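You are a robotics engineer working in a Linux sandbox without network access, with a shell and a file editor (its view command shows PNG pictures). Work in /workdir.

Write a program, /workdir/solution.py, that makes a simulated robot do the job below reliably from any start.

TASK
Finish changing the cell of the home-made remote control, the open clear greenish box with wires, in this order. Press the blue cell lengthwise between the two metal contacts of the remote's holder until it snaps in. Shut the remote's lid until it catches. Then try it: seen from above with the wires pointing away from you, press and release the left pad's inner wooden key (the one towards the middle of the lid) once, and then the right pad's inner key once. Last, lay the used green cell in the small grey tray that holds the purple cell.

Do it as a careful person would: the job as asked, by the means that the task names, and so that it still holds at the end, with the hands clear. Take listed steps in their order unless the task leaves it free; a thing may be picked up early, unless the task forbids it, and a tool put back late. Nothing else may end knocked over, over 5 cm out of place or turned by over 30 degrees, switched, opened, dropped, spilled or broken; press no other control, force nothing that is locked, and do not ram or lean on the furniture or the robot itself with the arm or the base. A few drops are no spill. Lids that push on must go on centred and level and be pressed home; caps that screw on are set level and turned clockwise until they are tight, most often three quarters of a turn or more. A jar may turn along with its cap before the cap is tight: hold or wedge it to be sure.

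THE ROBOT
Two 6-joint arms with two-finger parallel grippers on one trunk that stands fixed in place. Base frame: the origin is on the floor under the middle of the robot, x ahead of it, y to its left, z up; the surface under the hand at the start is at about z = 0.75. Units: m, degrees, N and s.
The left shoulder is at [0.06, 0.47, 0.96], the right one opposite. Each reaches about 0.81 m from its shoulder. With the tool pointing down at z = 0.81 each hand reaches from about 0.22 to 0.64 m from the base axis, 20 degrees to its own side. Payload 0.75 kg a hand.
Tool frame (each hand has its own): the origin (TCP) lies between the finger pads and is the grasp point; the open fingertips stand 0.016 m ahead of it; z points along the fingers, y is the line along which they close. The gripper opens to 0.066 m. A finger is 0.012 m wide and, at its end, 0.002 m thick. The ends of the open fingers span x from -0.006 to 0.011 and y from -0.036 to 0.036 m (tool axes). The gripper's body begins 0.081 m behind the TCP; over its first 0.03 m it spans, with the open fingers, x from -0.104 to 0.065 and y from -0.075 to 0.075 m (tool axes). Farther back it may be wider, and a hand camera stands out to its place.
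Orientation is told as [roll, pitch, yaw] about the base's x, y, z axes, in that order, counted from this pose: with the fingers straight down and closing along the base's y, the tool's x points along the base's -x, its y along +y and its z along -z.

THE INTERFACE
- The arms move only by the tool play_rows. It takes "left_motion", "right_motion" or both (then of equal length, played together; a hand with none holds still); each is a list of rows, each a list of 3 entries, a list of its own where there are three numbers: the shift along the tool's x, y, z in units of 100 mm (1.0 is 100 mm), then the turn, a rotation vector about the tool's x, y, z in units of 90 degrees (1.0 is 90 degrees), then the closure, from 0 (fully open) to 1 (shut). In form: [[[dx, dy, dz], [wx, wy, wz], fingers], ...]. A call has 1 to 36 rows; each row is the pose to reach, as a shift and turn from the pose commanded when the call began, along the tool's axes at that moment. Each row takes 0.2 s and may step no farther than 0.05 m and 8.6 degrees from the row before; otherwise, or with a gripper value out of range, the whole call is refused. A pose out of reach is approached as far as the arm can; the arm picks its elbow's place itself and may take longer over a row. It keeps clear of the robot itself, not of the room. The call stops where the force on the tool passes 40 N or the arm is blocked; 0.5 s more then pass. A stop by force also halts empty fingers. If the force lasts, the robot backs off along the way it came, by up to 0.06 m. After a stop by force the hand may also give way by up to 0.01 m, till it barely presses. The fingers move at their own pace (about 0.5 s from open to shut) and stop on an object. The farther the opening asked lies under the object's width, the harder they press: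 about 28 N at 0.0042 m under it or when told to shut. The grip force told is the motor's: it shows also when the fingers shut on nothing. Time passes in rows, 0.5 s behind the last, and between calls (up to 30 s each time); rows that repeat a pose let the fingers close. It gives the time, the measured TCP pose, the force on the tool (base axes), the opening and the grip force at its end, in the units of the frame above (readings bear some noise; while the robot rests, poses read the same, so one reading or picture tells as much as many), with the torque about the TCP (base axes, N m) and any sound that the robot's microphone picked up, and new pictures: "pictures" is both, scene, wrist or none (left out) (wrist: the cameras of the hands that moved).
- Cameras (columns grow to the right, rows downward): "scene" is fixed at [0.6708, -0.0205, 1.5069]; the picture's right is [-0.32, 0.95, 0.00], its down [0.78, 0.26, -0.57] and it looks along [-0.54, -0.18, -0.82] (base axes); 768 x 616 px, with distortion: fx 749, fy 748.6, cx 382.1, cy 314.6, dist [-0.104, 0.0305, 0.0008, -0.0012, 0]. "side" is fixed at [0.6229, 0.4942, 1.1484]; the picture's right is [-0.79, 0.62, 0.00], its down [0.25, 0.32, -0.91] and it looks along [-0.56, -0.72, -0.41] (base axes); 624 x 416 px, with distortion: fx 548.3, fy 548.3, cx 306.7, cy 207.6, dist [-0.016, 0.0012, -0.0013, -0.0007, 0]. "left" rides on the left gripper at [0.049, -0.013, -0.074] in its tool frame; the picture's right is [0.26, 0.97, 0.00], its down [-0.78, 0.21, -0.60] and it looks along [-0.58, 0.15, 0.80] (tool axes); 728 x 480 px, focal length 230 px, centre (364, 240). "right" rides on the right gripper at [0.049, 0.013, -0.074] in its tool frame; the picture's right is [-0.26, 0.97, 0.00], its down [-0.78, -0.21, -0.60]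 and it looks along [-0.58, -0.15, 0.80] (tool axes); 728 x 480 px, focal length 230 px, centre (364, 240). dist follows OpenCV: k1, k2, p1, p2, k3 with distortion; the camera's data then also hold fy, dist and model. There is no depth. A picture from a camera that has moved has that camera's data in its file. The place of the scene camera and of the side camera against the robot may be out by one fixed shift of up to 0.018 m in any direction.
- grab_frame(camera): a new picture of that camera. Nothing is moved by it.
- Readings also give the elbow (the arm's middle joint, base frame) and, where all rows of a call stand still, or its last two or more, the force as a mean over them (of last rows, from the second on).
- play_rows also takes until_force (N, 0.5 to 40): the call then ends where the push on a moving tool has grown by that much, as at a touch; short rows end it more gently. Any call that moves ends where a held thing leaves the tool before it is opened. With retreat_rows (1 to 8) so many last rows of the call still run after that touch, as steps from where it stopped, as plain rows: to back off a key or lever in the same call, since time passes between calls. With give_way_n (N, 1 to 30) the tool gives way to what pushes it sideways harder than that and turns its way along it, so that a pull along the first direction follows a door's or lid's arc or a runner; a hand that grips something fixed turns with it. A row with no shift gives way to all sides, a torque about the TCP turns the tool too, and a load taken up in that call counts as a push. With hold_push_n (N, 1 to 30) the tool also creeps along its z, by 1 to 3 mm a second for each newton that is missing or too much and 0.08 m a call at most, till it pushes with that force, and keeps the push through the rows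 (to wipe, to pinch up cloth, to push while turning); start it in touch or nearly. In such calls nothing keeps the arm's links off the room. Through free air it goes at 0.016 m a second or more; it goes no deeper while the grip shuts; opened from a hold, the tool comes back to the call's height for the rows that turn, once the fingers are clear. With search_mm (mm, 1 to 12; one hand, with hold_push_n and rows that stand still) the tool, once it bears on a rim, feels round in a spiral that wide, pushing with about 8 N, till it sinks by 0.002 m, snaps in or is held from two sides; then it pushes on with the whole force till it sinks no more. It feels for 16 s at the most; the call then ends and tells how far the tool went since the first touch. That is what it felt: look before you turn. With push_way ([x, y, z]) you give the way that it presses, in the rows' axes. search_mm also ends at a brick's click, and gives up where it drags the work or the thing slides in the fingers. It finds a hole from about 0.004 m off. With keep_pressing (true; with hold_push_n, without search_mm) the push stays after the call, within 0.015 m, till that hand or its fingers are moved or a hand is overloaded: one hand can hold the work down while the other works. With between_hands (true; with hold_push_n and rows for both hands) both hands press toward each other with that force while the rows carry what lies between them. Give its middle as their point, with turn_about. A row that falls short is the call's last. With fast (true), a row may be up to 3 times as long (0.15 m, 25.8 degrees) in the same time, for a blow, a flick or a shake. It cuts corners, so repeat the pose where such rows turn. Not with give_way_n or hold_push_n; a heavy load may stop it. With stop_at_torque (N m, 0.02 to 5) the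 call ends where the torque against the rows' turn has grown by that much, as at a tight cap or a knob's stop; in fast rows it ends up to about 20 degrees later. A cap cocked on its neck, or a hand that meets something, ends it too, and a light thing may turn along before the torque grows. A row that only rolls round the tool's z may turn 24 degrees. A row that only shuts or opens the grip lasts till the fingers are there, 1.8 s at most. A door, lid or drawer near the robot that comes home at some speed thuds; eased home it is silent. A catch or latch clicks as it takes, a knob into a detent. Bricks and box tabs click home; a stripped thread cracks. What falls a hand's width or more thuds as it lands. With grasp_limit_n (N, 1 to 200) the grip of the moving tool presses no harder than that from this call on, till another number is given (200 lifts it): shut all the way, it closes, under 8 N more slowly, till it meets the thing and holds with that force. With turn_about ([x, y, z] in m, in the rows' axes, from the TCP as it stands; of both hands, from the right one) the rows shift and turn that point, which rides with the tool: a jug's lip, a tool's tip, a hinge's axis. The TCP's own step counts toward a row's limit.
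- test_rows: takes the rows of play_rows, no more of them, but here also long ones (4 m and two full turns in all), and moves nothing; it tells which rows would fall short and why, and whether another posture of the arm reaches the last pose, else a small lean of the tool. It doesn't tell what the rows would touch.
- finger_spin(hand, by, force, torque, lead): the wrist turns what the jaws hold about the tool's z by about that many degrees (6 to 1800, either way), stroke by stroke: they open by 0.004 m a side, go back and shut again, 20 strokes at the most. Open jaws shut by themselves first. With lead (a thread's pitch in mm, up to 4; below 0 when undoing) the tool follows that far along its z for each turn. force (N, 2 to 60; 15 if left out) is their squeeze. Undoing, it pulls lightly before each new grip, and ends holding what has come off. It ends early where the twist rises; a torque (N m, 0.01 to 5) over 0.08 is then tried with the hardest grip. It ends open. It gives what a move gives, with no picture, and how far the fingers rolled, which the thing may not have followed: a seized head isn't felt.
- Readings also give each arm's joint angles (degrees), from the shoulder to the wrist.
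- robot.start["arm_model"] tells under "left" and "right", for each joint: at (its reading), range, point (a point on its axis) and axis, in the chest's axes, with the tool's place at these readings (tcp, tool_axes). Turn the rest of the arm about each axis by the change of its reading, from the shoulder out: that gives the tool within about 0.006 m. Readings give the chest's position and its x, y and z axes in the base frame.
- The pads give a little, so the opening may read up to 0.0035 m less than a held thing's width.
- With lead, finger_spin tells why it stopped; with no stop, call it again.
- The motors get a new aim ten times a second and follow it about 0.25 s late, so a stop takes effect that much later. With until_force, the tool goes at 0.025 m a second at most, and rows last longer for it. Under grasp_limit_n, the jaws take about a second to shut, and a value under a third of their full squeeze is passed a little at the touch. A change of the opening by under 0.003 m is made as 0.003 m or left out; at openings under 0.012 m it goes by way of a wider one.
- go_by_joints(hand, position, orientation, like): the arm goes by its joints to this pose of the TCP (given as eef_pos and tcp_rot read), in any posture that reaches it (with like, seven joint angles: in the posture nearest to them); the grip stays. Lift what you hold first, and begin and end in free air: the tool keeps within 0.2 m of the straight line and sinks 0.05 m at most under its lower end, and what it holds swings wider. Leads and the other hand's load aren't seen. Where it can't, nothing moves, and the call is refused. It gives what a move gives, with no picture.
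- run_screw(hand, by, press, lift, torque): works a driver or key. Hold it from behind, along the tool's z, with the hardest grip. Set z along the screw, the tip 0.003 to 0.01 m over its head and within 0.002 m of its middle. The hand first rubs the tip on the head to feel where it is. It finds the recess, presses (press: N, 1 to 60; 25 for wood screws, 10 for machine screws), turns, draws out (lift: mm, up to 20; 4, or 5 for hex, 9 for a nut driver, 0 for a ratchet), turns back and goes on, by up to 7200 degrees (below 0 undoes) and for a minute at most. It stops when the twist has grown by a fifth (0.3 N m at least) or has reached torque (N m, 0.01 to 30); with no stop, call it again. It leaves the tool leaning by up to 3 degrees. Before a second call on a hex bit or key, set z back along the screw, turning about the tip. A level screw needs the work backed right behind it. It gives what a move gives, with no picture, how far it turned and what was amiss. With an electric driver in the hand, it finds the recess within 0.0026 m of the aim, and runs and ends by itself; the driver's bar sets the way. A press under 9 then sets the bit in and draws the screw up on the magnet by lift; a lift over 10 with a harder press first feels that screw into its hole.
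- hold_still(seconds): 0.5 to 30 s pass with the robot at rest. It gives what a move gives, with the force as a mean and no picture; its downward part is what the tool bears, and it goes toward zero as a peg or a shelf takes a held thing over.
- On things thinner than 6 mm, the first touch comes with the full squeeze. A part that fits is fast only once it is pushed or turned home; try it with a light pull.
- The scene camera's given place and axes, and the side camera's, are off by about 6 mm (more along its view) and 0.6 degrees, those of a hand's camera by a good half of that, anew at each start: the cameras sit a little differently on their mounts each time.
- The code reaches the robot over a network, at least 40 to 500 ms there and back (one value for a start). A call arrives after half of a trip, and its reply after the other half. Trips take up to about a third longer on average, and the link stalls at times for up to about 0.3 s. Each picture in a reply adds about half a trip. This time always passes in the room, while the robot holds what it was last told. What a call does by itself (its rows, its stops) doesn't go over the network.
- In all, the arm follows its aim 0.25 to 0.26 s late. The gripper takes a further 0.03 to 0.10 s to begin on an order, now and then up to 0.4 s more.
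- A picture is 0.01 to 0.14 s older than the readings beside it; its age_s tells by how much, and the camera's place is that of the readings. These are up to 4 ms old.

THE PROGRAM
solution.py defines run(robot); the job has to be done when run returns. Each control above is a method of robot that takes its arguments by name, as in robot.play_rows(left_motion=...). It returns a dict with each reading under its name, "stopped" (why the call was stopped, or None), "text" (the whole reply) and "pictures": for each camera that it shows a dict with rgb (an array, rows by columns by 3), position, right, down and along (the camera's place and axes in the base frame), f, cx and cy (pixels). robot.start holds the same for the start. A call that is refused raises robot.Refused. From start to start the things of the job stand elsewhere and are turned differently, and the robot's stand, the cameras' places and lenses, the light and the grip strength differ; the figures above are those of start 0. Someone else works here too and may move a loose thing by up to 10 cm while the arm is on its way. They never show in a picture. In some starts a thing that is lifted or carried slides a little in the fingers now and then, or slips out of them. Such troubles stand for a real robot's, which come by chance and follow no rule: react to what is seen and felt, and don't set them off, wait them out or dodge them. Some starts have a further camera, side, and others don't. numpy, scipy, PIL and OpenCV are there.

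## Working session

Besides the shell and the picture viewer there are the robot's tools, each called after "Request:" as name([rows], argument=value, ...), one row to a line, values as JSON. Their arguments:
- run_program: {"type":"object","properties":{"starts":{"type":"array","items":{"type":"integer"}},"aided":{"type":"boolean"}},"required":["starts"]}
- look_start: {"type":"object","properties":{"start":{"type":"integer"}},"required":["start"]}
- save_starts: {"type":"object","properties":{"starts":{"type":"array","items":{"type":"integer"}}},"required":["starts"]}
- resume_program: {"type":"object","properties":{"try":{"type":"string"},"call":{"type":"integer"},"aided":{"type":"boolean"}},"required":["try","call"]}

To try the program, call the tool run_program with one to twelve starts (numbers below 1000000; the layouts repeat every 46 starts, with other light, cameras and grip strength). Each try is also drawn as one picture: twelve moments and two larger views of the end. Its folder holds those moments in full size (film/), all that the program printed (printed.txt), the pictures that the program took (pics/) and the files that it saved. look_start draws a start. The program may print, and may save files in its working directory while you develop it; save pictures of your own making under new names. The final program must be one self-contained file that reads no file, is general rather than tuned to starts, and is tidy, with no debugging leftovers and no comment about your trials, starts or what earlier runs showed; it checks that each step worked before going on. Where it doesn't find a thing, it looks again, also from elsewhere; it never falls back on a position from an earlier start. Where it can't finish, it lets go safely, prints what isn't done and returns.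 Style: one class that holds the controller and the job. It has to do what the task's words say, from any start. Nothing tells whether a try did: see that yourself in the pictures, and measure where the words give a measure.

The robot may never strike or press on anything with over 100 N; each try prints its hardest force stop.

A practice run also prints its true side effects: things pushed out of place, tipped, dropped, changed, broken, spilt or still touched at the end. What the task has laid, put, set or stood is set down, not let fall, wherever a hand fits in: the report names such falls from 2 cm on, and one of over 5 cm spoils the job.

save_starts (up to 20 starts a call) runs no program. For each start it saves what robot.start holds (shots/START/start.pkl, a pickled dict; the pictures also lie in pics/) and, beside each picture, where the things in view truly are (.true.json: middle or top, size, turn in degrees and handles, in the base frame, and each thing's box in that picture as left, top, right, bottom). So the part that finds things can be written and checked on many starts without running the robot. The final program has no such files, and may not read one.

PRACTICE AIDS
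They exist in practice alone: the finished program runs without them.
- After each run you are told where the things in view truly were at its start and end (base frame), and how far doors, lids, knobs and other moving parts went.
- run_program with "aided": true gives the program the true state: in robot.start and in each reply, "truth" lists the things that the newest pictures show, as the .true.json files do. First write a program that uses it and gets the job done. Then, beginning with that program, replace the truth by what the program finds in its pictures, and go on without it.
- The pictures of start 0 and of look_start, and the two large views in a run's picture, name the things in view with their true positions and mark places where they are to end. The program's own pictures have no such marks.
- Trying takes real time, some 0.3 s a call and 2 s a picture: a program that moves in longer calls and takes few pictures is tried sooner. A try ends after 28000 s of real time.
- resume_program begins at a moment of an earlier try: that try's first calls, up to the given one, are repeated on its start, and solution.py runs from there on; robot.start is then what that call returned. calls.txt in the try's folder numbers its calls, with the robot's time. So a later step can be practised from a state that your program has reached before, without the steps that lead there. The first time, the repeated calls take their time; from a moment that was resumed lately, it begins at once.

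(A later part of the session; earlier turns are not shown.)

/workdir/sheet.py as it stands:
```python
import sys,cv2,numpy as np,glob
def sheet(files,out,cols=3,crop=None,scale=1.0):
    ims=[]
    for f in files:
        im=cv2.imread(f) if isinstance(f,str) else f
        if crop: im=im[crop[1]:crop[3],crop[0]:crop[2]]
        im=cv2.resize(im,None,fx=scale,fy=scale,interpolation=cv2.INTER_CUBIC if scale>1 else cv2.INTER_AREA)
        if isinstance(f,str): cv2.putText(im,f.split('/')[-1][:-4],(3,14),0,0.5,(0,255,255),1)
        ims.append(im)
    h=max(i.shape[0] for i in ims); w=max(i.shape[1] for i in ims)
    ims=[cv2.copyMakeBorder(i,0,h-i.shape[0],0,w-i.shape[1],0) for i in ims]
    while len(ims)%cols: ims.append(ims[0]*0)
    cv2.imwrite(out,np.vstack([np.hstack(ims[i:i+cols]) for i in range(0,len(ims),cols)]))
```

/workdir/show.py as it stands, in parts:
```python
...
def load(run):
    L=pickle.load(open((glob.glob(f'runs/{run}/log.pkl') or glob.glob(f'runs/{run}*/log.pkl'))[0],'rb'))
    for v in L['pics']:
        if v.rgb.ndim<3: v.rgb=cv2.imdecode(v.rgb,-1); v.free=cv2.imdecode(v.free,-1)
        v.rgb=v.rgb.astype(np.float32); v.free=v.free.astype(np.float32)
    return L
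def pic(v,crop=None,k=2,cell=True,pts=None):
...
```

```bash
cd /workdir; cat src/40_arm.py src/50_plan.py; cat dbg.py x1.py lg.py show.py build.sh
```

```text
# ---------------------------------------------------------------- arms

HANDS = ('left', 'right')
DOWN = np.diag([-1.0, 1.0, -1.0])
WRIST_TO_TOOL = np.array([[0, 0, 1.0], [0, 1, 0], [-1, 0, 0]])
MOST_STRETCH, PRESS_STRETCH, MOST_ROLL = 0.982, 0.972, 2.95
STIFFNESS = np.array([250.0, 246.0, 700.0, 115.0, 115.0, 115.0])


def tool_pose(position, angles):
    pose = rigid(position)
    pose[:3, :3] = Rotation.from_euler('xyz', angles, degrees=True).as_matrix() @ DOWN
    return pose


def wrist_of(arm, pose):
    return pose[:3, 3] - arm.hand * pose[:3, 2] - arm.shoulder


def stretch(arm, pose):
    return norm(wrist_of(arm, pose)) / (arm.upper + arm.fore)


def joints_of(arm, pose):
    """Waist, shoulder, elbow and the three wrist angles for a tool pose."""
    x, y, z = wrist_of(arm, pose)
    bend = np.arccos(np.clip((x * x + y * y + z * z - arm.upper ** 2 - arm.fore ** 2) / (2 * arm.upper * arm.fore), -1, 1))
    waist = np.arctan2(y, x)
    pitch = np.arctan2(-z, np.hypot(x, y)) - np.arctan2(arm.fore * np.sin(bend), arm.upper + arm.fore * np.cos(bend))
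    w = (rigid(turn=(0, 0, waist)) @ rigid(turn=(0, pitch + bend, 0)))[:3, :3].T @ pose[:3, :3] @ WRIST_TO_TOOL.T
    return np.array([waist, pitch, bend, np.arctan2(w[1, 0], -w[2, 0]), np.arccos(w[0, 0]), np.arctan2(w[0, 1], w[0, 2])])


def pose_of(arm, q):
    pose = rigid(arm.shoulder, (0, 0, q[0])) @ rigid(turn=(0, q[1], 0)) @ rigid((arm.upper, 0, 0), (0, q[2], 0))
    pose = pose @ rigid((arm.fore, 0, 0), (q[3], 0, 0)) @ rigid(turn=(0, q[4], 0)) @ rigid((arm.hand, 0, 0), (q[5], 0, 0))
    pose[:3, :3] = pose[:3, :3] @ WRIST_TO_TOOL
    return pose


def give_of(arm, q, force):
    """How far the joints must be commanded past q for the fingertips to push with this force."""
    tip = carry(pose_of(arm, q), TIP)
    jacobian = np.array([carry(pose_of(arm, q + 1e-5 * step), TIP) - tip for step in np.eye(6)]) / 1e-5
    return jacobian @ force / STIFFNESS


def leaned(arm, pose, most=MOST_STRETCH, about=TIP):
    """The pose, leaned about a point of the tool towards the shoulder as far as the arm's length asks."""
    about = carry(pose, about)
    for _ in range(240):
        if stretch(arm, pose) <= most:
            break
        pose = turned(pose, 0.004 * unit(np.cross(pose[:3, 2], wrist_of(arm, pose))), about)
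    return pose


def reachable(arm, pose):
    """The pose, leaned and rolled back as far as the arm needs."""
    pose = leaned(arm, pose)
    roll = joints_of(arm, pose)[5]
    return pose @ rigid(turn=(0, 0, np.clip(roll, -MOST_ROLL, MOST_ROLL) - roll))


def tip_at(point, across, along=(0, 0, -1)):
    """The tool pose with its fingertips at point, pointing along, and with its camera on the side across."""
    return frame(point, along, across) @ rigid(-TIP)


def way_between(arm, start, goal, pace):
    """Poses along the straight way, with the wrist's roll kept inside its range."""
    roll = joints_of(arm, start)[5], joints_of(arm, goal)[5]
    count = int(max(norm(goal[:3, 3] - start[:3, 3]) / pace, abs(roll[1] - roll[0]) / 0.11,
                    norm(rotvec(inv(start) @ goal)) / 0.11)) + 1
    most = max(MOST_STRETCH, stretch(arm, start), stretch(arm, goal)) + 1e-6
    poses = []
    for share in np.arange(1, count + 1) / count:
        between = start + share * (goal - start)
        pose = leaned(arm, frame(between[:3, 3], between[:3, 2], (-1, 0, 0)), most)
        poses.append(pose @ rigid(turn=(0, 0, roll[0] + share * (roll[1] - roll[0]) - joints_of(arm, pose)[5])))
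    return poses


def way_through(arm, start, goals, pace):
    poses = [start]
    for goal in goals:
        poses += way_between(arm, poses[-1], goal, pace)
    return poses[1:]


def aims_for(arm, poses):
    """Joint commands that take the tool through the poses, each joint led by the lag that it shows in its direction.

    Also gives how far each joint has gone since it last turned back.
    """
    q = joints_of(arm, arm.at)
    lag = q - joints_of(arm, arm.aim)
    travel, aims = np.zeros(6), []
    for pose in poses:
        step = joints_of(arm, pose) - q
        wanted = np.where(np.abs(step) > 6e-4, np.where(step > 0, *arm.lag), lag)
        if abs(wanted[1] - lag[1]) > 0.015:
            aims.append(q - wanted)
        travel = np.where(travel * step > 0, travel + step, step)
        q, lag = q + step, wanted
        aims.append(q - lag)
    return aims, travel


# ---------------------------------------------------------------- room for the hand, and ways to hold a cell

def lattice(xs, ys, zs):
    return np.stack(np.meshgrid(xs, ys, zs), -1).reshape(-1, 3) / 1000


OPEN_GAP, PICK_GAP, PRESS_GAP = 0.066, 0.023, 0.006
HOVER, CARRY_HEIGHT, GRIP_DEPTH = 0.105, 0.038, 0.0048
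GRIPPER = [ConvexHull(corners).equations for corners in (
    *(mm(*hull) for hull in FINGER_HULLS), box_corners(-104, 65, -15, 64, -140, -81), box_corners(25, 75, -15, 27, -95, -55))]
CARRIED = ConvexHull(box_corners(-30, 40, -15, 1, 4, 20)).equations
PLATFORM = lattice([200], np.arange(-400, 401, 12), [800, 830])
BOX_POINTS = np.vstack([lattice(np.linspace(-49, 48, 14), [-3, 9, 21, 33], [15]), lattice([-49, 48], [-37, -29, -21, -12], [14])])
LID_POINTS = np.vstack([lattice(np.linspace(-49, 48, 14), np.linspace(-30, 33, 9), [14, 20]),
                        *(lattice(key[:2], key[2:], [26]) for key in KEYS)])
GRIPS = [rigid((offset, 0, 0), (0, pitch, 0)) @ tip_at((0, 0, -GRIP_DEPTH), (side, 0, 0))
         for side in (1, -1) for offset in mm(0, -10, 10) for pitch in np.radians(range(-24, 25, 4))]
ROLLS = np.radians(range(-30, 31, 5))


def clearance(pose, gap, obstacles, hulls=GRIPPER):
    """About the least distance between the hand and the points."""
    points = (obstacles - pose[:3, 3]) @ pose[:3, :3]
    points[:, 1] = np.abs(points[:, 1]) - gap / 2
    return min((points @ hull[:, :3].T + hull[:, 3]).max(1).min() for hull in hulls)


def strain(arm, pose):
    """Nothing for a pose well within the arm's range, and about one where it nears the end of its length or roll."""
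    return (max(0, stretch(arm, pose) - 0.96) / 0.014) ** 2 + (max(0, abs(joints_of(arm, pose)[5]) - 2.6) / 0.15) ** 2


def holding(place, grip, roll):
    """The tool's pose for a grip on a cell at place, with the hand rolled about the cell."""
    return place @ rigid(turn=(roll, 0, 0)) @ grip


def easiest_roll(arm, place, grip, gap, obstacles):
    """How awkward a grip on a cell at place is at its best, and the roll for that."""
    best = (np.inf, 0.0)
    for roll in sorted(ROLLS, key=abs):
        pose = holding(place, grip, roll)
        cost = (roll / 0.3) ** 2 + (grip[0, 2] / 0.4) ** 2 + (carry(grip, TIP)[0] / 0.02) ** 2
        cost += strain(arm, pose) if cost < best[0] else 0
        cost += (max(0, 0.009 - clearance(pose, gap, obstacles)) / 0.005) ** 2 if cost < best[0] else 0
        best = min(best, (cost, roll))
    return best


def fingertips(pose, gap):
    return carry(pose, np.vstack([finger_points(FINGER_HULLS[0][:4], gap, side) for side in (1, -1)]))


def detours(start, end, centre):
    """Ways from start to end, all as complex numbers, that keep at a distance from centre."""
    start, end = start - centre, end - centre
    turn = np.angle(end / start)
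    for sweep in (turn, turn - np.sign(turn) * 2 * np.pi):
        for radius in (0.1, 0.13):
            first, last = (np.arccos(min(1, radius / abs(point))) for point in (start, end))
            angles = np.arange(max(first, 0.45), abs(sweep) - last, 0.45)
            arc = np.minimum(radius, abs(start) * (1 + 0.6 * angles)) * np.exp(1j * (np.angle(start) + np.sign(sweep) * angles))
            yield centre + np.r_[start, arc, end]


def route(arm, goal, gap, obstacles, lid):
    """Goals that lead to goal clear of the obstacles: straight, round the point lid or, last of all, over it."""
    straight = way_between(arm, arm.at, goal, 0.003)
    ways = [[]] + [[rigid((0, 0, lift)) @ straight[int(share * len(straight))] for share in (0.1, 0.9)] for lift in (0.04, 0.09)]
    for spots in detours(*(complex(*point[:2]) for point in (arm.at[:3, 3], goal[:3, 3], lid))):
        lengths = np.cumsum(np.abs(np.diff(spots)))
        poses = [straight[int(length / (lengths[-1] + 1e-6) * len(straight))] for length in lengths[:-1]]
        ways.append([rigid((spot.real - pose[0, 3], spot.imag - pose[1, 3], 0)) @ pose for spot, pose in zip(spots[1:], poses)])

    def cost(goals):
        poses = np.array(way_through(arm, arm.at, goals, 0.012))
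        room = np.array([clearance(pose, gap, obstacles, GRIPPER + [CARRIED] * bool(arm.held)) for pose in poses])
        climb = poses[:, 2, 3].max() - max(arm.at[2, 3], goal[2, 3])
        tight = (np.maximum(0, 0.022 - room) / 0.01) ** 2 + (np.maximum(0, 0.004 - room) / 0.002) ** 2
        lean = norm(poses[:, :2, 2], axis=1).max()
        return tight.sum() + 0.06 * len(poses) + (lean / 0.35) ** 4 + climb * (400 if arm.held else 40)

    return min(([leaned(arm, pose) for pose in way] + [goal] for way in ways), key=cost)




import pickle,sys,time,traceback,os
np.set_printoptions(precision=1,suppress=True,linewidth=200)
class Dbg(CellChange):
    def __init__(self,robot):
        self.pics=[]; self.calls=[]; self.truth={}; self.f=open('log.txt','w'); self.stack=[]; self.t=0; self.t0=time.time(); self.moving='blue'
        super().__init__(robot); self.note(robot.start)
    @property
    def tag(self): return self.stack[-1] if self.stack else ''
    def say(self,*a): print(*a,file=self.f,flush=True)
    def note(self,reply):
        for t in reply.get('truth') or []:
            n=t['name']
            if n=='lithium cell':
                c=np.array(t['centre']); known={k:norm(c-self.truth[k]['centre']) for k in ('blue','green','purple') if k in self.truth}
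                n=next((k for k,d in known.items() if d<0.003),None)
                if n is None and 'purple' not in self.truth and t['tilt']>5 and c[1]>0.03 and abs(t['yaw']+89)<3 and c[2]<0.765: n='purple'
                if n is None: n='blue' if ('blue' not in self.truth and t['yaw']==-90) else 'green' if 'green' not in self.truth else self.moving
            if 'centre' in t: self.truth[n]=t
    def read(self,reply):
        super().read(reply); self.t=reply['t']
        self.calls.append(dict(tag=self.tag,t=reply['t'],arms={a.name:(a.at,getattr(a,'aim',None),a.opening) for a in self.arms},r={k:v for k,v in reply.items() if k not in('pictures','truth','arm_model')}))
        extra=[k for k in reply if not k.startswith(('left_','right_','chest','arm_model')) and k not in('t','stopped','text','pictures','truth') and 'joints allow' not in k]
        if reply.get('stopped') or extra: self.say('  !!',reply['t'],reply.get('stopped'),{k:reply[k] for k in extra})
        return reply
    def grab(self,camera):
        reply=self.robot.grab_frame(camera=camera); self.note(reply); v=view_of(reply['pictures'][camera])
        if reply.get('heard'): self.say('  !! heard at grab',reply['heard'])
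        v.cam=camera; v.tag=self.tag; v.truth=dict(self.truth); v.n=len(self.pics); v.found={}; v.lid=self.lid; v.loaded=self.loaded; v.known=dict(self.places); v.t=self.t
        for a in self.arms:
            if a.name==camera: v.mount=a.mount; v.opening=a.opening; v.held=a.held and dict(vars(a.held))
        self.pics.append(v); return v
    def move(self,arm,*goals,**k):
        super().move(arm,*goals,**k); g=goals[-1]; e=(arm.at[:3,3]-g[:3,3])*1e3
        if norm(e)>3 or VERBOSE: self.say('     move',arm.name,self.t,len(goals),'err',e,'str %.3f'%stretch(arm,g),'lean %.0f'%np.degrees(np.arccos(-g[2,2])))
    def true_of(self,name):
        t=self.truth.get({'remote':'remote control','tray':'cell tray'}.get(name,name))
        if t is None: return None
        return rigid(t['centre'] if name in HUES else [*t['centre'][:2],t['foot_top_z'][0]],[0,0,np.radians(t['yaw'])])
    def find(self,view,name):
        known=self.places.get(name); t0=time.time(); del SCORES[:]; ok=super().find(view,name); o=f'   {view.n} {view.cam} {name} {SCORES[:1]+SCORES[1:][-1:]} {time.time()-t0:.1f}s'
        if not ok: self.say(o,'NOT FOUND'); return ok
        P=view.found[name]=self.places[name]; T=self.true_of(name)
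        if known is not None: o+=f' d{(P[:3,3]-known[:3,3])*1e3}'
        else: o+=f' at{P[:3,3]*1e3}'
        if T is not None and (known is None or norm(P[:3,3]-T[:3,3])>.025): o+=f' vs true{(P[:3,3]-T[:3,3])*1e3}'
        if hasattr(view,'tool'):
            o+=f' tip{carry(inv(P)@view.tool,TIP)*1e3}'
            h=next(a.held for a in self.arms if a.name==view.cam)
            if h and name not in HUES:
                C=inv(P)@view.tool@h.cell; o+=f' cell{C[:3,3]*1e3} {C[1:3,0]*57.3}'
                if T is not None and h.colour in self.truth: o+=f" true{carry(inv(T),self.truth[h.colour]['centre'])*1e3}"
        if name=='remote' and T is not None and 'remote control lid' in self.truth: o+=f" lid {self.truth['remote control lid']['now']:.0f} rc {np.round(T[:2,3]*1e3).astype(int)} {self.truth['remote control']['yaw']:.0f}"
        self.say(o); return ok
    def check_grip(self,arm,view):
        self.moving=arm.held.colour; del SCORES[:]; super().check_grip(arm,view); c=view.inhand=arm.held.cell
        if VERBOSE or len(SCORES)>1 or self.tag=='pick': self.say('     held',view.n,SCORES,arm.opening,(c[:3,3]-TIP)*1e3,'%.1f'%(c[2,0]*57.3),'taken',(arm.held.taken[:3,3]-TIP)*1e3,'%.1f'%(arm.held.taken[2,0]*57.3))
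    def cell_in(self,arm,colour,name):
        C=super().cell_in(arm,colour,name); T=self.true_of(name)
        self.say('   cell_in',C[:3,3]*1e3,C[:3,0]*57.3,*(('true',carry(inv(T),self.truth[colour]['centre'])*1e3,self.truth[colour]['tilt']) if T is not None and colour in self.truth else ())); return C
    def measure_cell(self,arm):
        C=super().measure_cell(arm); self.say('   measured',SCORES[-1],C[:3,3]*1e3,C[:3,0]*57.3); return C
    def push(self,arm,contact,force):
        h=super().push(arm,contact,force); self.say('   push',force,repr(h),'lean %.0f'%np.degrees(np.arccos(-contact[2,2]))); return h
    def pick(self,colour,costs):
        i,k=np.unravel_index(costs.argmin(),costs.shape); g=GRIPS[k]; self.moving=colour
        c,r=easiest_roll(self.arms[i],self.places[colour],g,PICK_GAP,self.obstacles())
        self.say('   plan',HANDS[i],'total %.1f here %.1f'%(costs.min(),c),'side',np.sign(g[0,0]),'off %.0f pitch %.0f roll %.0f'%(carry(g,TIP)[0]*1e3,g[0,2]*57.3,r*57.3))
        return super().pick(colour,costs)
    def attempt(self,step):
        def logged():
            try: return step()
            except Exception as e:
                self.say('SETBACK',self.t,repr(e))
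                if not isinstance(e,RuntimeError): self.say(traceback.format_exc())
                raise
        return super().attempt(logged)
    def save(self):
        for v in self.pics: v.rgb=cv2.imencode('.png',v.rgb.astype(np.uint8))[1]; v.free=cv2.imencode('.png',v.free.astype(np.uint8))[1]
        pickle.dump(dict(pics=self.pics,calls=self.calls,arms=self.arms),open('log.pkl','wb'))
VERBOSE=False
SCORES=[]
def _spy(f):
    def g(*a,**k):
        r=f(*a,**k); SCORES.append(round(float(r[1]),2)); return r
    return g
align,search,fit_cell=_spy(align),_spy(search),_spy(fit_cell)
def _wrap(name):
    inner=getattr(Dbg,name)
    def method(self,*a,**k):
        self.stack.append(name); self.say(' '*(len(self.stack)-1)+name,*[x if isinstance(x,(str,int,float)) else x.name for x in a if isinstance(x,(str,int,float,SimpleNamespace))],'t=%.0f/%.0f'%(self.t,time.time()-self.t0))
        try: return inner(self,*a,**k)
        finally: self.stack.pop()
    setattr(Dbg,name,method)
for _n in 'pull_lead uncover_cell calibrate survey inspect find_plus_end pick put set_down press_cell raise_lid swing_lid press try_key recover'.split(): _wrap(_n)
_gl=groove_lead
def groove_lead(view,cell):
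    r=_gl(view,cell); J.say('     groove',view.n,'axis',cell[:2,0],'%.2f'%r); return r
def run(robot):
    global J
    J=Dbg(robot)
    try: main(J) if 'main' in globals() else J.run()
    finally: J.say('END',J.t,round(time.time()-J.t0),len(J.pics)); J.save()
_ease=Dbg.ease_in
def ease_in(self,arm,goals):
    self.stack.append('ease'); r=_ease(self,arm,goals); self.stack.pop(); self.say('   EASE',r); return r
Dbg.ease_in=ease_in
_lo=leads_over
def leads_over(*a):
    r=_lo(*a)
    if len(r): J.say('   LEADS',len(r),r.min(0)[:2]*1e3,r.max(0)[:2]*1e3)
    return r
import sys,glob,re
# short digest of logs: python lg.py 010 [pattern]
pat=re.compile(sys.argv[2] if len(sys.argv)>2 else r'SETBACK|END|groove|measured|push|plan|NOT FOUND|!!.*(force|block|reach|thud|left)|Error')
for d in sorted(glob.glob(f'runs/{sys.argv[1]}*')):
    print('==',d[5:]); out=[l.strip()[:130] for l in open(d+'/log.txt') if pat.search(l)]
    print(' ; '.join(re.sub(r'\s+',' ',l) for l in out[:45]))
from lib import *
import pickle,sys,glob
from sheet import sheet
np.set_printoptions(precision=1,suppress=True,linewidth=200)
def load(run):
    L=pickle.load(open((glob.glob(f'runs/{run}/log.pkl') or glob.glob(f'runs/{run}*/log.pkl'))[0],'rb'))
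    for v in L['pics']:
        if v.rgb.ndim<3: v.rgb=cv2.imdecode(v.rgb,-1); v.free=cv2.imdecode(v.free,-1)
        v.rgb=v.rgb.astype(np.float32); v.free=v.free.astype(np.float32)
    return L
def pic(v,crop=None,k=2,cell=True,pts=None):
    x0,y0,x1,y1=crop or (0,0,*v.rgb.shape[1::-1]); x0=max(x0,0); y0=max(y0,0)
    im=cv2.resize(np.ascontiguousarray(v.rgb[y0:y1,x0:x1,::-1]).astype(np.uint8),None,fx=k,fy=k,interpolation=cv2.INTER_CUBIC)
    P=[]
    if cell:
        for C in [c for n,c in getattr(v,'found',{}).items() if n in HUES]+([v.tool@v.inhand] if hasattr(v,'inhand') else []): P+=list(cell_outline(v,inv(v.pose)@C)[0])
        for n,T in getattr(v,'found',{}).items():
            if n not in HUES: P+=list(project(v,carry(inv(v.pose)@T,mm(*rim_of(-49.4,47.9,-36.9,32.6,14)) if n=='remote' else mm(*rim_of(-42,42,-37,37,14)))))
    if pts is not None: P+=list(project(v,carry(inv(v.pose),pts)))
    for p in P:
        ok=sample(v.free,p[None])[0]>.99
        cv2.circle(im,tuple(((p-[x0,y0]+.5)*k-.5).round().astype(int).tolist()),1,(0,255,255) if ok else (0,0,255),-1)
    cv2.putText(im,f'{v.n} {v.tag}',(3,14),0,.5,(255,255,255),1)
    return im
if __name__=='__main__':
    P=load(sys.argv[1])['pics']; ns=[int(a) for a in sys.argv[2:]]
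    sheet([pic(P[n],(130,40,600,400) if P[n].cam in HANDS else None,1.1 if P[n].cam in HANDS else .66) for n in ns],'v/a.png',min(3,len(ns)))
#!/bin/bash
cd /workdir; cat src/*.py > lib.py; if [ -n "$1" ]; then cat lib.py "$@" > solution.py; else cp lib.py solution.py; fi; python -m py_compile solution.py
```

```bash
cd /workdir; cat runs/016_start7/log.txt | cut -c1-210 | tail -50
```

```text
pick green t=425/317
   plan left total 0.0 here 0.0 side 1.0 off 0 pitch 0 roll 0
     move left 433.5 1 err [-3.9 -0.  -0.5] str 0.891 lean 1
   98 left green [0.78] 0.0s d[-1.3  3.6 -6. ] vs true[-75.6  -6.7  -7. ] tip[ -1.5   2.5 101.1]
     move left 436.6 1 err [-2.1 -1.7 -1.4] str 0.875 lean 0
   99 left green [0.72, 0.72] 0.0s d[-2.3 -3.2 -1.3] vs true[-77.9  -9.9  -8.3] tip[ 3.3  0.9 45.4]
   100 left green [0.65, 0.63] 0.0s d[-1.2 -1.7  0.1] vs true[-79.2 -11.6  -8.2] tip[ 2.4 -0.6 14.2]
     move left 440.9 1 err [ 1.  -2.7  3.7] str 0.876 lean 1
   101 left green [0.41, 0.17] 0.0s NOT FOUND
SETBACK 440.9 RuntimeError('the green cell is not where it was')
recover t=441/327
     move left 444.3 1 err [-0.1  0.8 -3.9] str 0.890 lean 0
inspect tray t=444/329
     move left 446.3 1 err [-0.5  1.  -2.9] str 0.904 lean 0
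   102 left tray [0.38, 0.61] 1.1s d[ 0.4 -0.1 -0.5] tip[-19.9   2.5 100.6]
inspect green t=446/332
 survey green t=446/332
     move left 452.2 1 err [ 0.6 -1.5  6.9] str 0.565 lean 0
   103 scene green [0.74] 0.0s at[323.5  61.1 753.5] vs true[-9.5 39.1 -3.5]
     move left 458.1 1 err [-0.8  1.3 -2.6] str 0.834 lean 0
   104 left green [0.0, 0.74] 0.0s d[ 13.  -39.5   6.3] vs true[-74.5 -10.4  -1.1] tip[21.5 20.3 93. ]
pick green t=458/339
   plan left total 0.0 here 0.0 side 1.0 off 0 pitch 0 roll 0
   105 left green [0.78] 0.0s d[-1.1  3.5 -5.7] vs true[-75.6  -6.9  -6.8] tip[ -1.6   0.9 101. ]
   106 left green [0.72, 0.7] 0.0s d[-2.3 -3.2 -1.7] vs true[-78.  -10.1  -8.5] tip[ 5.4  0.7 46.1]
   107 left green [0.67, 0.67] 0.0s d[-0.9 -1.4 -0. ] vs true[-78.9 -11.5  -8.6] tip[ 3.2  0.3 16.3]
     move left 473.8 1 err [0.7 0.9 3. ] str 0.876 lean 1
   108 left green [0.45, 0.23] 0.0s NOT FOUND
SETBACK 473.8 RuntimeError('the green cell is not where it was')
recover t=474/349
     move left 477.2 1 err [-1.6 -0.2 -2.6] str 0.892 lean 1
inspect tray t=477/352
   109 left tray [0.37, 0.6] 1.1s d[ 0.7 -0.1  0.4] tip[-19.    2.8 101.1]
inspect green t=479/355
 survey green t=479/355
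     move left 485.1 1 err [-2.3 -0.8  4.1] str 0.565 lean 0
   110 scene green [0.74] 0.0s at[323.1  60.8 753.6] vs true[-9.9 38.8 -3.4]
   111 left green [0.0, 0.76] 0.0s d[ 13.1 -39.3   6.4] vs true[-75.8 -10.4  -1. ] tip[20.1 18.8 95.2]
pick green t=491/361
   plan left total 0.0 here 0.0 side 1.0 off 0 pitch 0 roll 0
   112 left green [0.78] 0.0s d[-0.9  3.9 -5.7] vs true[-76.7  -6.5  -6.7] tip[ -2.8   1.5 100.6]
   113 left green [0.72, 0.7] 0.0s d[-2.  -3.5 -1.3] vs true[-78.7  -9.9  -8.1] tip[ 2.5  0.3 46.6]
   114 left green [0.67, 0.7] 0.0s d[-1.3 -1.8 -0.4] vs true[-80.  -11.7  -8.5] tip[ 3.2 -0.1 16.3]
     move left 506.7 1 err [ 1.2 -2.1  2.8] str 0.877 lean 1
   115 left green [0.37, 0.26] 0.0s NOT FOUND
SETBACK 506.7 RuntimeError('the green cell is not where it was')
recover t=507/371
     move left 510.1 1 err [-0.9  1.3 -5.8] str 0.893 lean 1
     move left 514.9 1 err [-2.  -0.1  3.7] str 0.565 lean 0
END 514.9 376 116
```

```bash
cd /workdir; cat runs/016_start31/log.txt | cut -c1-210 | head -70
```

```text
calibrate left t=1/1
     move left 4.0 1 err [-0.2  0.1 13.1] str 0.577 lean 55
     move left 11.5 1 err [-0.8 -0.2  3.6] str 0.566 lean 0
calibrate right t=12/6
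     move right 15.5 1 err [ 0.2  0.6 11. ] str 0.577 lean 55
inspect remote t=23/10
 survey remote t=23/10
   4 scene remote [0.7, 0.65] 1.0s at[461.7 -31.5 757.9] vs true[-3.3 -4.5  7.9] lid 121 rc [465 -27] 110
   5 right remote [0.77] 0.1s d[ 9.4 -1.4 -7.7] tip[ 11.9   8.9 103.9] lid 121 rc [465 -27] 110
   LEADS 39 [-48.7  -7.8] [-43.5  32. ]
pull_lead remote t=29/15
     move right 39.5 1 err [-3.4 -3.  -5.2] str 0.972 lean 4
   6 right remote [0.55] 0.1s d[-0.5  0.6 -1.8] tip[-38.8  10.6  70.9] lid 121 rc [465 -27] 110
   7 right remote [0.5, 0.54] 1.0s d[-1.3  1.8  0. ] tip[-39.    3.8  46.2] lid 121 rc [465 -27] 110
   8 right remote [0.46, 0.51] 1.0s NOT FOUND
SETBACK 44.9 RuntimeError('the remote is not where it was')
recover t=45/24
     move right 49.0 1 err [-0.3 -0.7 -4.3] str 0.982 lean 5
inspect remote t=49/25
 survey remote t=49/25
     move right 56.6 1 err [ 1.1 -0.4  5.6] str 0.566 lean 0
   9 scene remote [0.7, 0.65] 1.0s at[461.9 -31.5 758.2] vs true[-3.1 -4.5  8.2] lid 121 rc [465 -27] 110
   10 right remote [0.78] 0.1s d[ 8.9 -1.5 -8.1] tip[ 11.7   8.  104.5] lid 121 rc [465 -27] 110
   LEADS 41 [-48.7  -7.8] [-43.5  32. ]
pull_lead remote t=63/35
     move right 73.3 1 err [-3.7 -2.9 -7.6] str 0.971 lean 4
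   11 right remote [0.55, 0.58] 1.5s d[-0.6  0.9 -1.9] tip[-38.5  11.5  68.6] lid 121 rc [465 -27] 110
     move right 76.6 1 err [-0.3 -3.7 -3.3] str 0.971 lean 5
   12 right remote [0.48, 0.53] 1.0s NOT FOUND
SETBACK 76.6 RuntimeError('the remote is not where it was')
recover t=77/45
     move right 80.5 1 err [-0.5 -0.5 -6. ] str 0.982 lean 5
inspect remote t=80/46
 survey remote t=80/46
     move right 81.7 1 err [ 0.1  0.5 -3.5] str 0.982 lean 5
     move right 89.2 1 err [ 0.1 -0.7  7.9] str 0.566 lean 0
   13 scene remote [0.7, 0.64] 0.9s at[461.8 -31.5 758. ] vs true[-3.2 -4.5  8. ] lid 121 rc [465 -27] 110
   14 right remote [0.78] 0.1s d[ 9.5 -1.3 -7.8] tip[ 12.5   6.8 106.8] lid 121 rc [465 -27] 110
   LEADS 30 [-48.7  -7.8] [-43.5  32. ]
pull_lead remote t=95/56
  !! 98.1 stopped in row 7 (right hand): the force on the tool passed its limit at 40 N (the readings are from after the stop); the commanded pose is now the measured one {'stops so far': '1, the hardest at 40 
  !! 99.1 None {'stops so far': '1, the hardest at 40 N'}
SETBACK 99.1 RuntimeError('the right arm was stopped (stopped in row 7 (right hand): the force on the tool passed its limit at 40 N (the readings are from after the stop); the commanded pose is now the measured
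recover t=99/57
  !! 100.5 None {'stops so far': '1, the hardest at 40 N'}
inspect remote t=100/58
  !! 102.8 None {'stops so far': '1, the hardest at 40 N'}
     move right 102.8 1 err [-1.6  2.  -2.1] str 0.982 lean 5
   15 right remote [0.77] 0.1s d[-0.8 -0.3 -0.6] tip[ 10.6  -0.9 104. ] lid 121 rc [465 -27] 110
   LEADS 36 [-48.7  -7.8] [-43.5  32. ]
pull_lead remote t=103/60
  !! 110.1 None {'stops so far': '1, the hardest at 40 N'}
  !! 113.7 None {'stops so far': '1, the hardest at 40 N'}
   16 right remote [0.56] 0.1s d[ 0.3  0.4 -1.4] tip[-35.9   6.8  77.4] lid 121 rc [465 -27] 110
  !! 116.1 None {'stops so far': '1, the hardest at 40 N'}
   17 right remote [0.49, 0.53] 1.0s d[-1.4  2.3  0.3] tip[-37.2   5.2  45. ] lid 121 rc [465 -27] 110
  !! 119.2 None {'stops so far': '1, the hardest at 40 N'}
   18 right remote [0.46, 0.52] 1.0s NOT FOUND
SETBACK 119.2 RuntimeError('the remote is not where it was')
recover t=119/70
  !! 123.2 None {'stops so far': '1, the hardest at 40 N'}
     move right 123.2 1 err [-0.2 -1.9 -4. ] str 0.981 lean 4
inspect remote t=123/72
 survey remote t=123/72
  !! 129.5 None {'stops so far': '1, the hardest at 40 N'}
  !! 130.7 None {'stops so far': '1, the hardest at 40 N'}
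     move right 130.7 1 err [-1.   1.2  8. ] str 0.566 lean 0
   19 scene remote [0.7, 0.65] 0.9s at[461.9 -31.5 758.3] vs true[-3.1 -4.5  8.3] lid 121 rc [465 -27] 110
  !! 136.9 None {'stops so far': '1, the hardest at 40 N'}
     move right 136.9 1 err [0.1 3.1 1.4] str 0.981 lean 4
```

```bash
cd /workdir; python show.py 016_start7 97 98 99 100 101 102; cp v/a.png v/b.png; python show.py 016_start31 5 6 7 8 12 15
```

```text
(no output)
```

View /workdir/v/b.png

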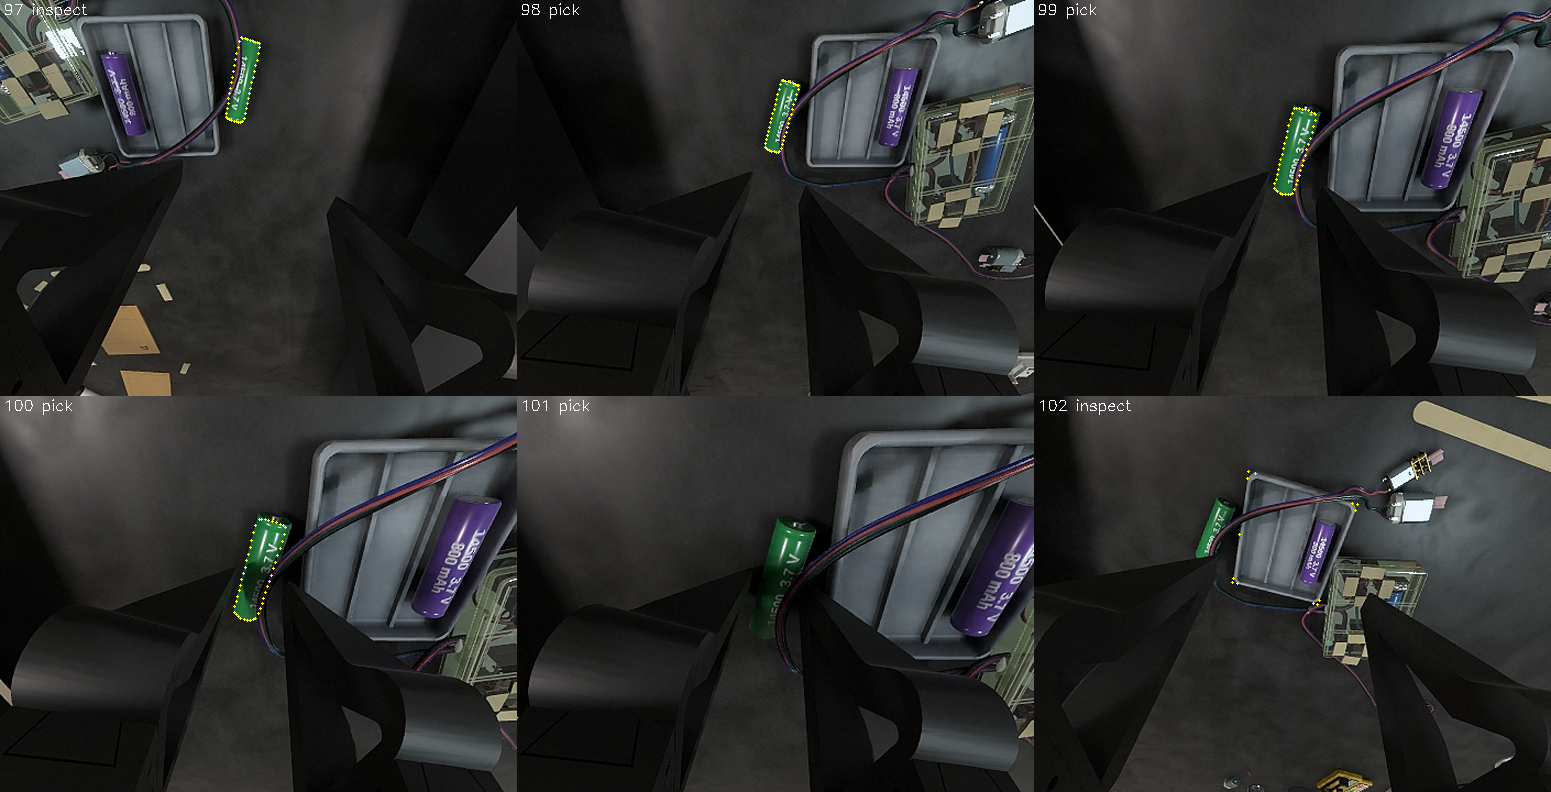

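View /workdir/v/a.png

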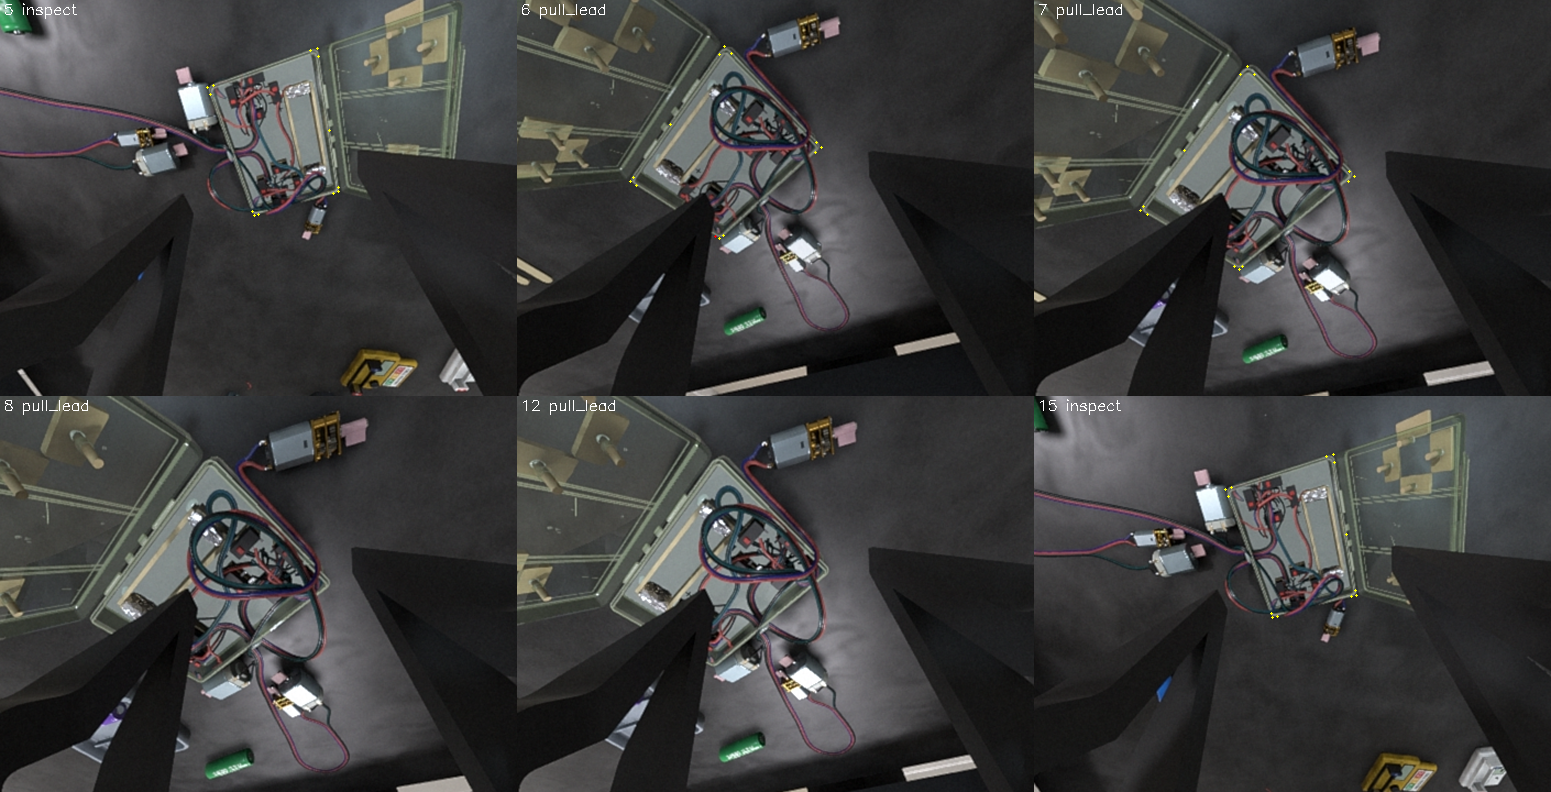

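```bash
cd /workdir; cat runs/016_start28/log.txt | cut -c1-230 | sed -n 4,75p
```

```text
calibrate right t=10/4
     move right 13.3 1 err [-1.   0.3  8.6] str 0.576 lean 55
     move right 19.3 1 err [1.8 0.9 4.2] str 0.566 lean 0
inspect remote t=19/9
 survey remote t=19/9
   4 scene remote [0.9, 0.8] 1.3s at[594.4 104.6 758.7] vs true[-4.6 -3.4  8.7] lid 120 rc [599 108] -125
   5 left remote [0.82] 0.1s d[ 6.6 -0.4 -5.8] tip[21.3 -3.2 99.9] lid 120 rc [599 108] -125
uncover_cell t=24/15
 inspect blue t=24/15
  survey blue t=24/15
     move left 28.3 1 err [0.1 1.  6.5] str 0.566 lean 0
   6 scene blue [0.29, 0.15] 0.2s at[ 392.3 -122.3  755.8] vs true[-7.7 -2.3 -1.2]
   7 right blue [1.0] 0.0s d[ 9.1  7.4 -0.9] tip[  6.3   7.9 100.9]
find_plus_end right t=34/21
     groove 7 axis [0. 1.] -0.20
     move right 39.2 1 err [-0.8  0.5  4.1] str 0.566 lean 0
pick blue t=39/26
   plan right total 0.0 here 0.0 side 1.0 off 0 pitch 0 roll 0
   9 right blue [1.0] 0.0s d[ 1.  -3.   0.9] tip[-2.5 -2.2 94.8]
   10 right blue [0.95] 0.0s d[-1.1  0.8 -1.1] tip[ 0.4  2.8 47.4]
   11 right blue [0.85] 0.0s d[-1.2 -0.1  1. ] tip[ 2.   2.2 14.3]
   12 right blue [0.82] 0.0s d[-0.6 -0.1  1. ] tip[-0.5  3.2 -5.1]
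   13 right blue [0.93] 0.0s d[-0.1 -1.7  1.5] tip[ 1.3  0.8 -7.8]
     move right 54.8 1 err [-1.9 -1.  -5.2] str 0.836 lean 4
     held 14 [0.93] 0.0125 [-1.2  0.1 -8.6] 2.0 taken [-1.   0.  -7.9] 2.1
set_down right t=55/37
     move right 61.1 1 err [-3.3 -2.8 -3.7] str 0.907 lean 2
     move right 67.1 1 err [-0.9 -0.1 -5.4] str 0.914 lean 2
pick blue t=67/46
   plan left total 4.1 here 0.0 side 1.0 off 0 pitch 0 roll 0
     move right 69.2 1 err [-1.4 -0.1 -4. ] str 0.934 lean 3
     move right 72.4 1 err [0.3 2.2 6. ] str 0.566 lean 0
   17 left blue [1.0] 0.0s d[ 2.6 -6.7  0.2] tip[-1.  -8.6 95.2]
     move left 78.6 1 err [-3.  -0.1 -1. ] str 0.906 lean 0
   18 left blue [0.89] 0.0s d[ 0.4  1.3 -2. ] tip[ 4.2 -0.1 45.8]
   19 left blue [0.87] 0.0s d[0.1 0.8 1.3] tip[ 0.6  1.7 14.3]
   20 left blue [0.89] 0.0s d[0.2 0.5 0.5] tip[-0.1  1.  -4.6]
     move left 85.1 1 err [-1.5 -0.3 -5.3] str 0.902 lean 2
     held 21 [0.97] 0.0125 [ 1.9 -0.2 -6.5] 0.7 taken [-0.   0.  -4.6] -1.2
put left remote t=85/58
     move left 96.0 6 err [-5.3 -1.1 -7.7] str 0.981 lean 16
     held 28 [0.68, 0.83] 0.0125 [ 1.8  0.1 -5.8] 3.6 taken [ 1.8  0.1 -5.8] 3.6
   28 left remote [0.8] 0.1s d[-0.2  1.8  0.1] tip[ 0.4 -4.6 35.1] cell[ 1.2 -6.2 40.9] [0.7 6.4] true[ 0.4 -5.8 41. ] lid 120 rc [599 108] -125
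     move left 102.4 1 err [-1.7  2.9 -5.5] str 0.977 lean 17
   29 left remote [0.75] 0.1s d[ 0.2  0.3 -0.3] tip[ -0.5 -26.4  20.8] cell[ -0.9 -27.3  25.9] [-0.6 12.3] true[ -1.1 -26.4  27. ] lid 120 rc [599 108] -125
     move left 103.7 1 err [-1.   1.6 -3.8] str 0.978 lean 14
   30 left remote [0.73] 0.1s d[-0.2 -0.1  0.1] tip[  1.8 -23.3  15.4] cell[  0.9 -24.1  19.8] [-0.1 10.2] true[  1.6 -23.3  22. ] lid 120 rc [599 108] -125
     move left 105.1 1 err [ 1.6 -0.   4.6] str 0.979 lean 14
   31 left remote [0.74] 0.1s d[-0.1  0.  -0.1] tip[  3.2 -19.3  20. ] cell[  4.1 -20.3  25.6] [-0.1  6.9] true[  3.8 -19.3  26. ] lid 120 rc [599 108] -125
   32 left remote [0.74] 0.1s d[0.  0.3 0.2] tip[  3.5 -19.2  14.7] cell[  2.7 -20.2  19.2] [ 0.2 10.9] true[  3.8 -19.3  21. ] lid 120 rc [599 108] -125
   33 left remote [0.71] 0.1s d[ 0.6  1.2 -0.1] tip[  0.6 -20.9  14.6] cell[  0.6 -21.8  19.5] [-0.3  2. ] true[  1.3 -21.1  21. ] lid 121 rc [600 110] -125
   EASE True
     move left 112.1 1 err [-2.7  0.8 -5.1] str 0.970 lean 10
     move left 113.5 1 err [-2.5  1.2 -5.1] str 0.977 lean 10
   34 left remote [0.77] 0.1s d[-0.1 -0.2 -0.2] tip[  0.2 -28.5  57.5] lid 121 rc [599 110] -124
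   34 left blue [0.83] 0.0s d[  1.8   2.7 -14.5] tip[ 6.3 -7.2 51.7]
   cell_in [ -3.1 -21.9   5.4] [57.2 -0.   3.4] true [ -0.7 -22.2  15. ] 29
   35 left remote [0.84] 0.1s d[-1.1 -0.1  0.3] tip[-1.3 28.8 54.8] lid 121 rc [599 110] -124
   measured 0.87 [ -3.1 -22.1  11.8] [54.   0.  19.1]
SETBACK 115.5 RuntimeError('the blue cell lies askew on the holder')
recover t=116/89
     move left 117.7 1 err [-3.4  0.3 -4.8] str 0.959 lean 23
inspect remote t=118/90
   36 left remote [0.83] 0.1s d[ 0.9 -0.7  0.1] tip[ 15.6   0.7 101.7] lid 121 rc [599 110] -124
uncover_cell t=119/91
 inspect blue t=119/91
     move left 129.0 1 err [ -4.5  -1.7 -11.6] str 0.981 lean 14
   37 left blue [0.96] 0.0s d[ 0.6 -1.1 10.4] tip[ 2.5 10.6 75. ]
find_plus_end left t=129/95
     groove 37 axis [-0.6 -0.8] 0.01
     move left 130.5 1 err [-2.7  0.2 -2.6] str 0.978 lean 13
   38 left blue [1.0] 0.0s d[-0.6  1.1 -0.2] tip[-11.8   6.6  86. ]
```

```bash
cd /workdir; cat runs/016_start28/log.txt | cut -c1-230 | sed -n 76,135p; python - <<'E'
from show import *
P=load('016_start28')['pics']
sheet([pic(P[n],(230,90,500,300),1.9,cell=False) for n in (31,32,33,34,35,37)],'v/a.png',3)
E
```

```text
     groove 38 axis [-0.6 -0.8] 0.06
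     move left 143.2 1 err [ 1.1  3.  -9.7] str 0.981 lean 14
   39 left blue [1.0] 0.0s d[-1.  -1.7 -6.7] tip[ 6.4 10.6 84.1]
     groove 39 axis [-0.6 -0.8] 0.13
pick blue t=143/104
   plan left total 11.7 here 9.6 side 1.0 off -0 pitch -4 roll 10
   40 left blue [1.0] 0.0s d[ 2.9  1.  -8.6] tip[ -3.7 -17.6 106.2]
   41 left blue [0.8] 0.0s d[-3.4 -1.   7.7] tip[-0.8 -4.9 39.8]
   42 left blue [0.76] 0.0s d[-0.2  0.5  1.5] tip[-0.1 -3.1 15.4]
     move left 153.3 1 err [ 1.5 -1.4  5.2] str 0.977 lean 10
   43 left blue [0.63, 0.57] 0.1s d[ 2.3 -2.3  1.1] tip[-1.  -0.2  1.3]
     move left 154.7 2 err [-0.3 -1.4  4.1] str 0.982 lean 10
   44 left blue [0.66, 0.56] 0.1s d[ 0.3 -2.6  0.5] tip[-1.  -0.3  1. ]
     move left 156.6 2 err [0.3 0.2 3.5] str 0.982 lean 11
   45 left blue [0.62, 0.61] 0.1s d[ 1.4 -0.5 -0.2] tip[-0.5 -0.5  1.1]
     held 46 [0.82] 0.0125 [ 0.9  0.  -0.1] -6.1 taken [ 0.6 -0.   1.1] -4.4
put left remote t=160/122
     move left 161.1 1 err [-0.7  2.  -5.4] str 0.981 lean 15
   47 left remote [0.77] 0.1s d[ 4.8 -4.2 -0.1] tip[ -3.6 -14.1  36.7] cell[ -2.7 -14.3  36.9] [-1.4  9.1] true[ -2.7 -13.9  40. ] lid 123 rc [604 105] -124
     move left 162.5 1 err [ 0.5  1.3 -3.3] str 0.982 lean 11
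   48 left remote [0.73] 0.1s d[-0.3  0.3 -0.5] tip[ -0.9 -24.1  28.8] cell[  0.1 -24.3  28.9] [-0.1  9.7] true[ -0.4 -24.4  32. ] lid 123 rc [604 105] -124
     move left 163.7 1 err [-1.3  2.  -6.5] str 0.981 lean 11
   49 left remote [0.7] 0.1s d[0.  0.2 0.5] tip[  0.5 -25.1  17.3] cell[  1.7 -25.5  18.6] [-0.   7.1] true[  1.  -24.7  21. ] lid 123 rc [604 105] -124
   50 left remote [0.72] 0.1s d[-0.2 -0.  -0. ] tip[  1.4 -22.4  16.3] cell[  2.5 -22.4  17.2] [0.4 7.8] true[  2.1 -22.7  20. ] lid 123 rc [604 105] -124
     move left 167.0 2 err [-2.6  1.4 -1.2] str 0.981 lean 13
   51 left remote [0.71] 0.1s d[ 0.3 -0.1  0.1] tip[  2.9 -25.1  17.2] cell[  4.  -25.5  18.9] [-0.3  8.5] true[  3.7 -25.2  21. ] lid 123 rc [604 105] -124
     move left 169.2 2 err [-2.7  1.4 -5.2] str 0.981 lean 14
   52 left remote [0.72] 0.1s d[-1.5  1.4 -0.3] tip[  2.6 -22.7  12.9] cell[  1.9 -22.9  13.2] [-0.2 10.8] true[  3.1 -23.1  16. ] lid 123 rc [603 106] -123
   53 left remote [0.73] 0.1s d[-0.4  0.1  0.1] tip[  4.4 -19.1  18.8] cell[  5.4 -19.4  20.5] [0.2 7.1] true[  5.3 -19.2  22. ] lid 123 rc [602 106] -123
   54 left remote [0.71] 0.1s d[ 2.1  2.7 -0.1] tip[  0.1 -20.7  15.6] cell[ -1.4 -21.   15.2] [0.9 5.3] true[  1.2 -19.7  19. ] lid 124 rc [604 110] -124
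   EASE True
     move left 179.1 1 err [-0.1  0.4  3.1] str 0.981 lean 10
   55 left remote [0.79] 0.1s d[ 0.7 -1.   0. ] tip[ -0.3 -25.7  71.1] lid 124 rc [604 109] -124
   55 left blue [0.74, 0.48] 0.1s d[  2.9   2.7 -18.2] tip[ 9.9 -5.7 73.4]
   cell_in [ -6.  -21.5  -2.8] [57.1  2.9  3.5] true [  0.1 -21.6  15. ] 26
   56 left remote [0.84] 0.1s d[-0.9  0.   0.2] tip[-0.9 31.4 71.8] lid 124 rc [604 109] -124
   measured 0.87 [ -2.9 -22.   11.2] [53.6  2.1 20.2]
SETBACK 181.2 RuntimeError('the blue cell lies askew on the holder')
recover t=181/143
inspect remote t=183/144
   57 left remote [0.82] 0.1s d[ 0.5 -0.5 -0.1] tip[ 14.2   1.5 102.2] lid 124 rc [604 109] -124
uncover_cell t=184/145
 inspect blue t=184/145
     move left 194.5 1 err [-3.  -5.2 -7.5] str 0.981 lean 16
   58 left blue [1.0] 0.0s d[-1.3 -2.8 16.8] tip[ 2.3 14.3 81. ]
find_plus_end left t=194/150
     groove 58 axis [-0.5 -0.8] 0.04
   59 left blue [1.0] 0.0s d[-0.6  1.2  1.5] tip[-11.7   7.5  86.1]
     groove 59 axis [-0.5 -0.9] 0.00
     move left 208.6 1 err [ 1.9  2.  -3.5] str 0.981 lean 15
   60 left blue [1.0] 0.0s d[-0.7 -1.6 -8.6] tip[ 7.7 11.4 91.9]
     groove 60 axis [-0.5 -0.8] 0.13
pick blue t=209/157
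   plan left total 15.2 here 12.0 side 1.0 off -0 pitch -4 roll 10
     move left 211.9 1 err [-2.6 -3.3  1.3] str 0.974 lean 10
   61 left blue [1.0] 0.0s d[  3.7   1.4 -10.3] tip[  3.2 -19.1 107. ]
   62 left blue [0.85] 0.0s d[-4.4 -1.6 10.6] tip[-2.9 -4.3 34.5]
     move left 216.1 1 err [ 1.5 -0.2 -3.1] str 0.981 lean 10
   63 left blue [0.74, 0.76] 0.1s d[-0.2  0.2  1.7] tip[-1.  -0.6 12.4]
     move left 217.5 1 err [ 1.7 -0.2  5.5] str 0.981 lean 11
```

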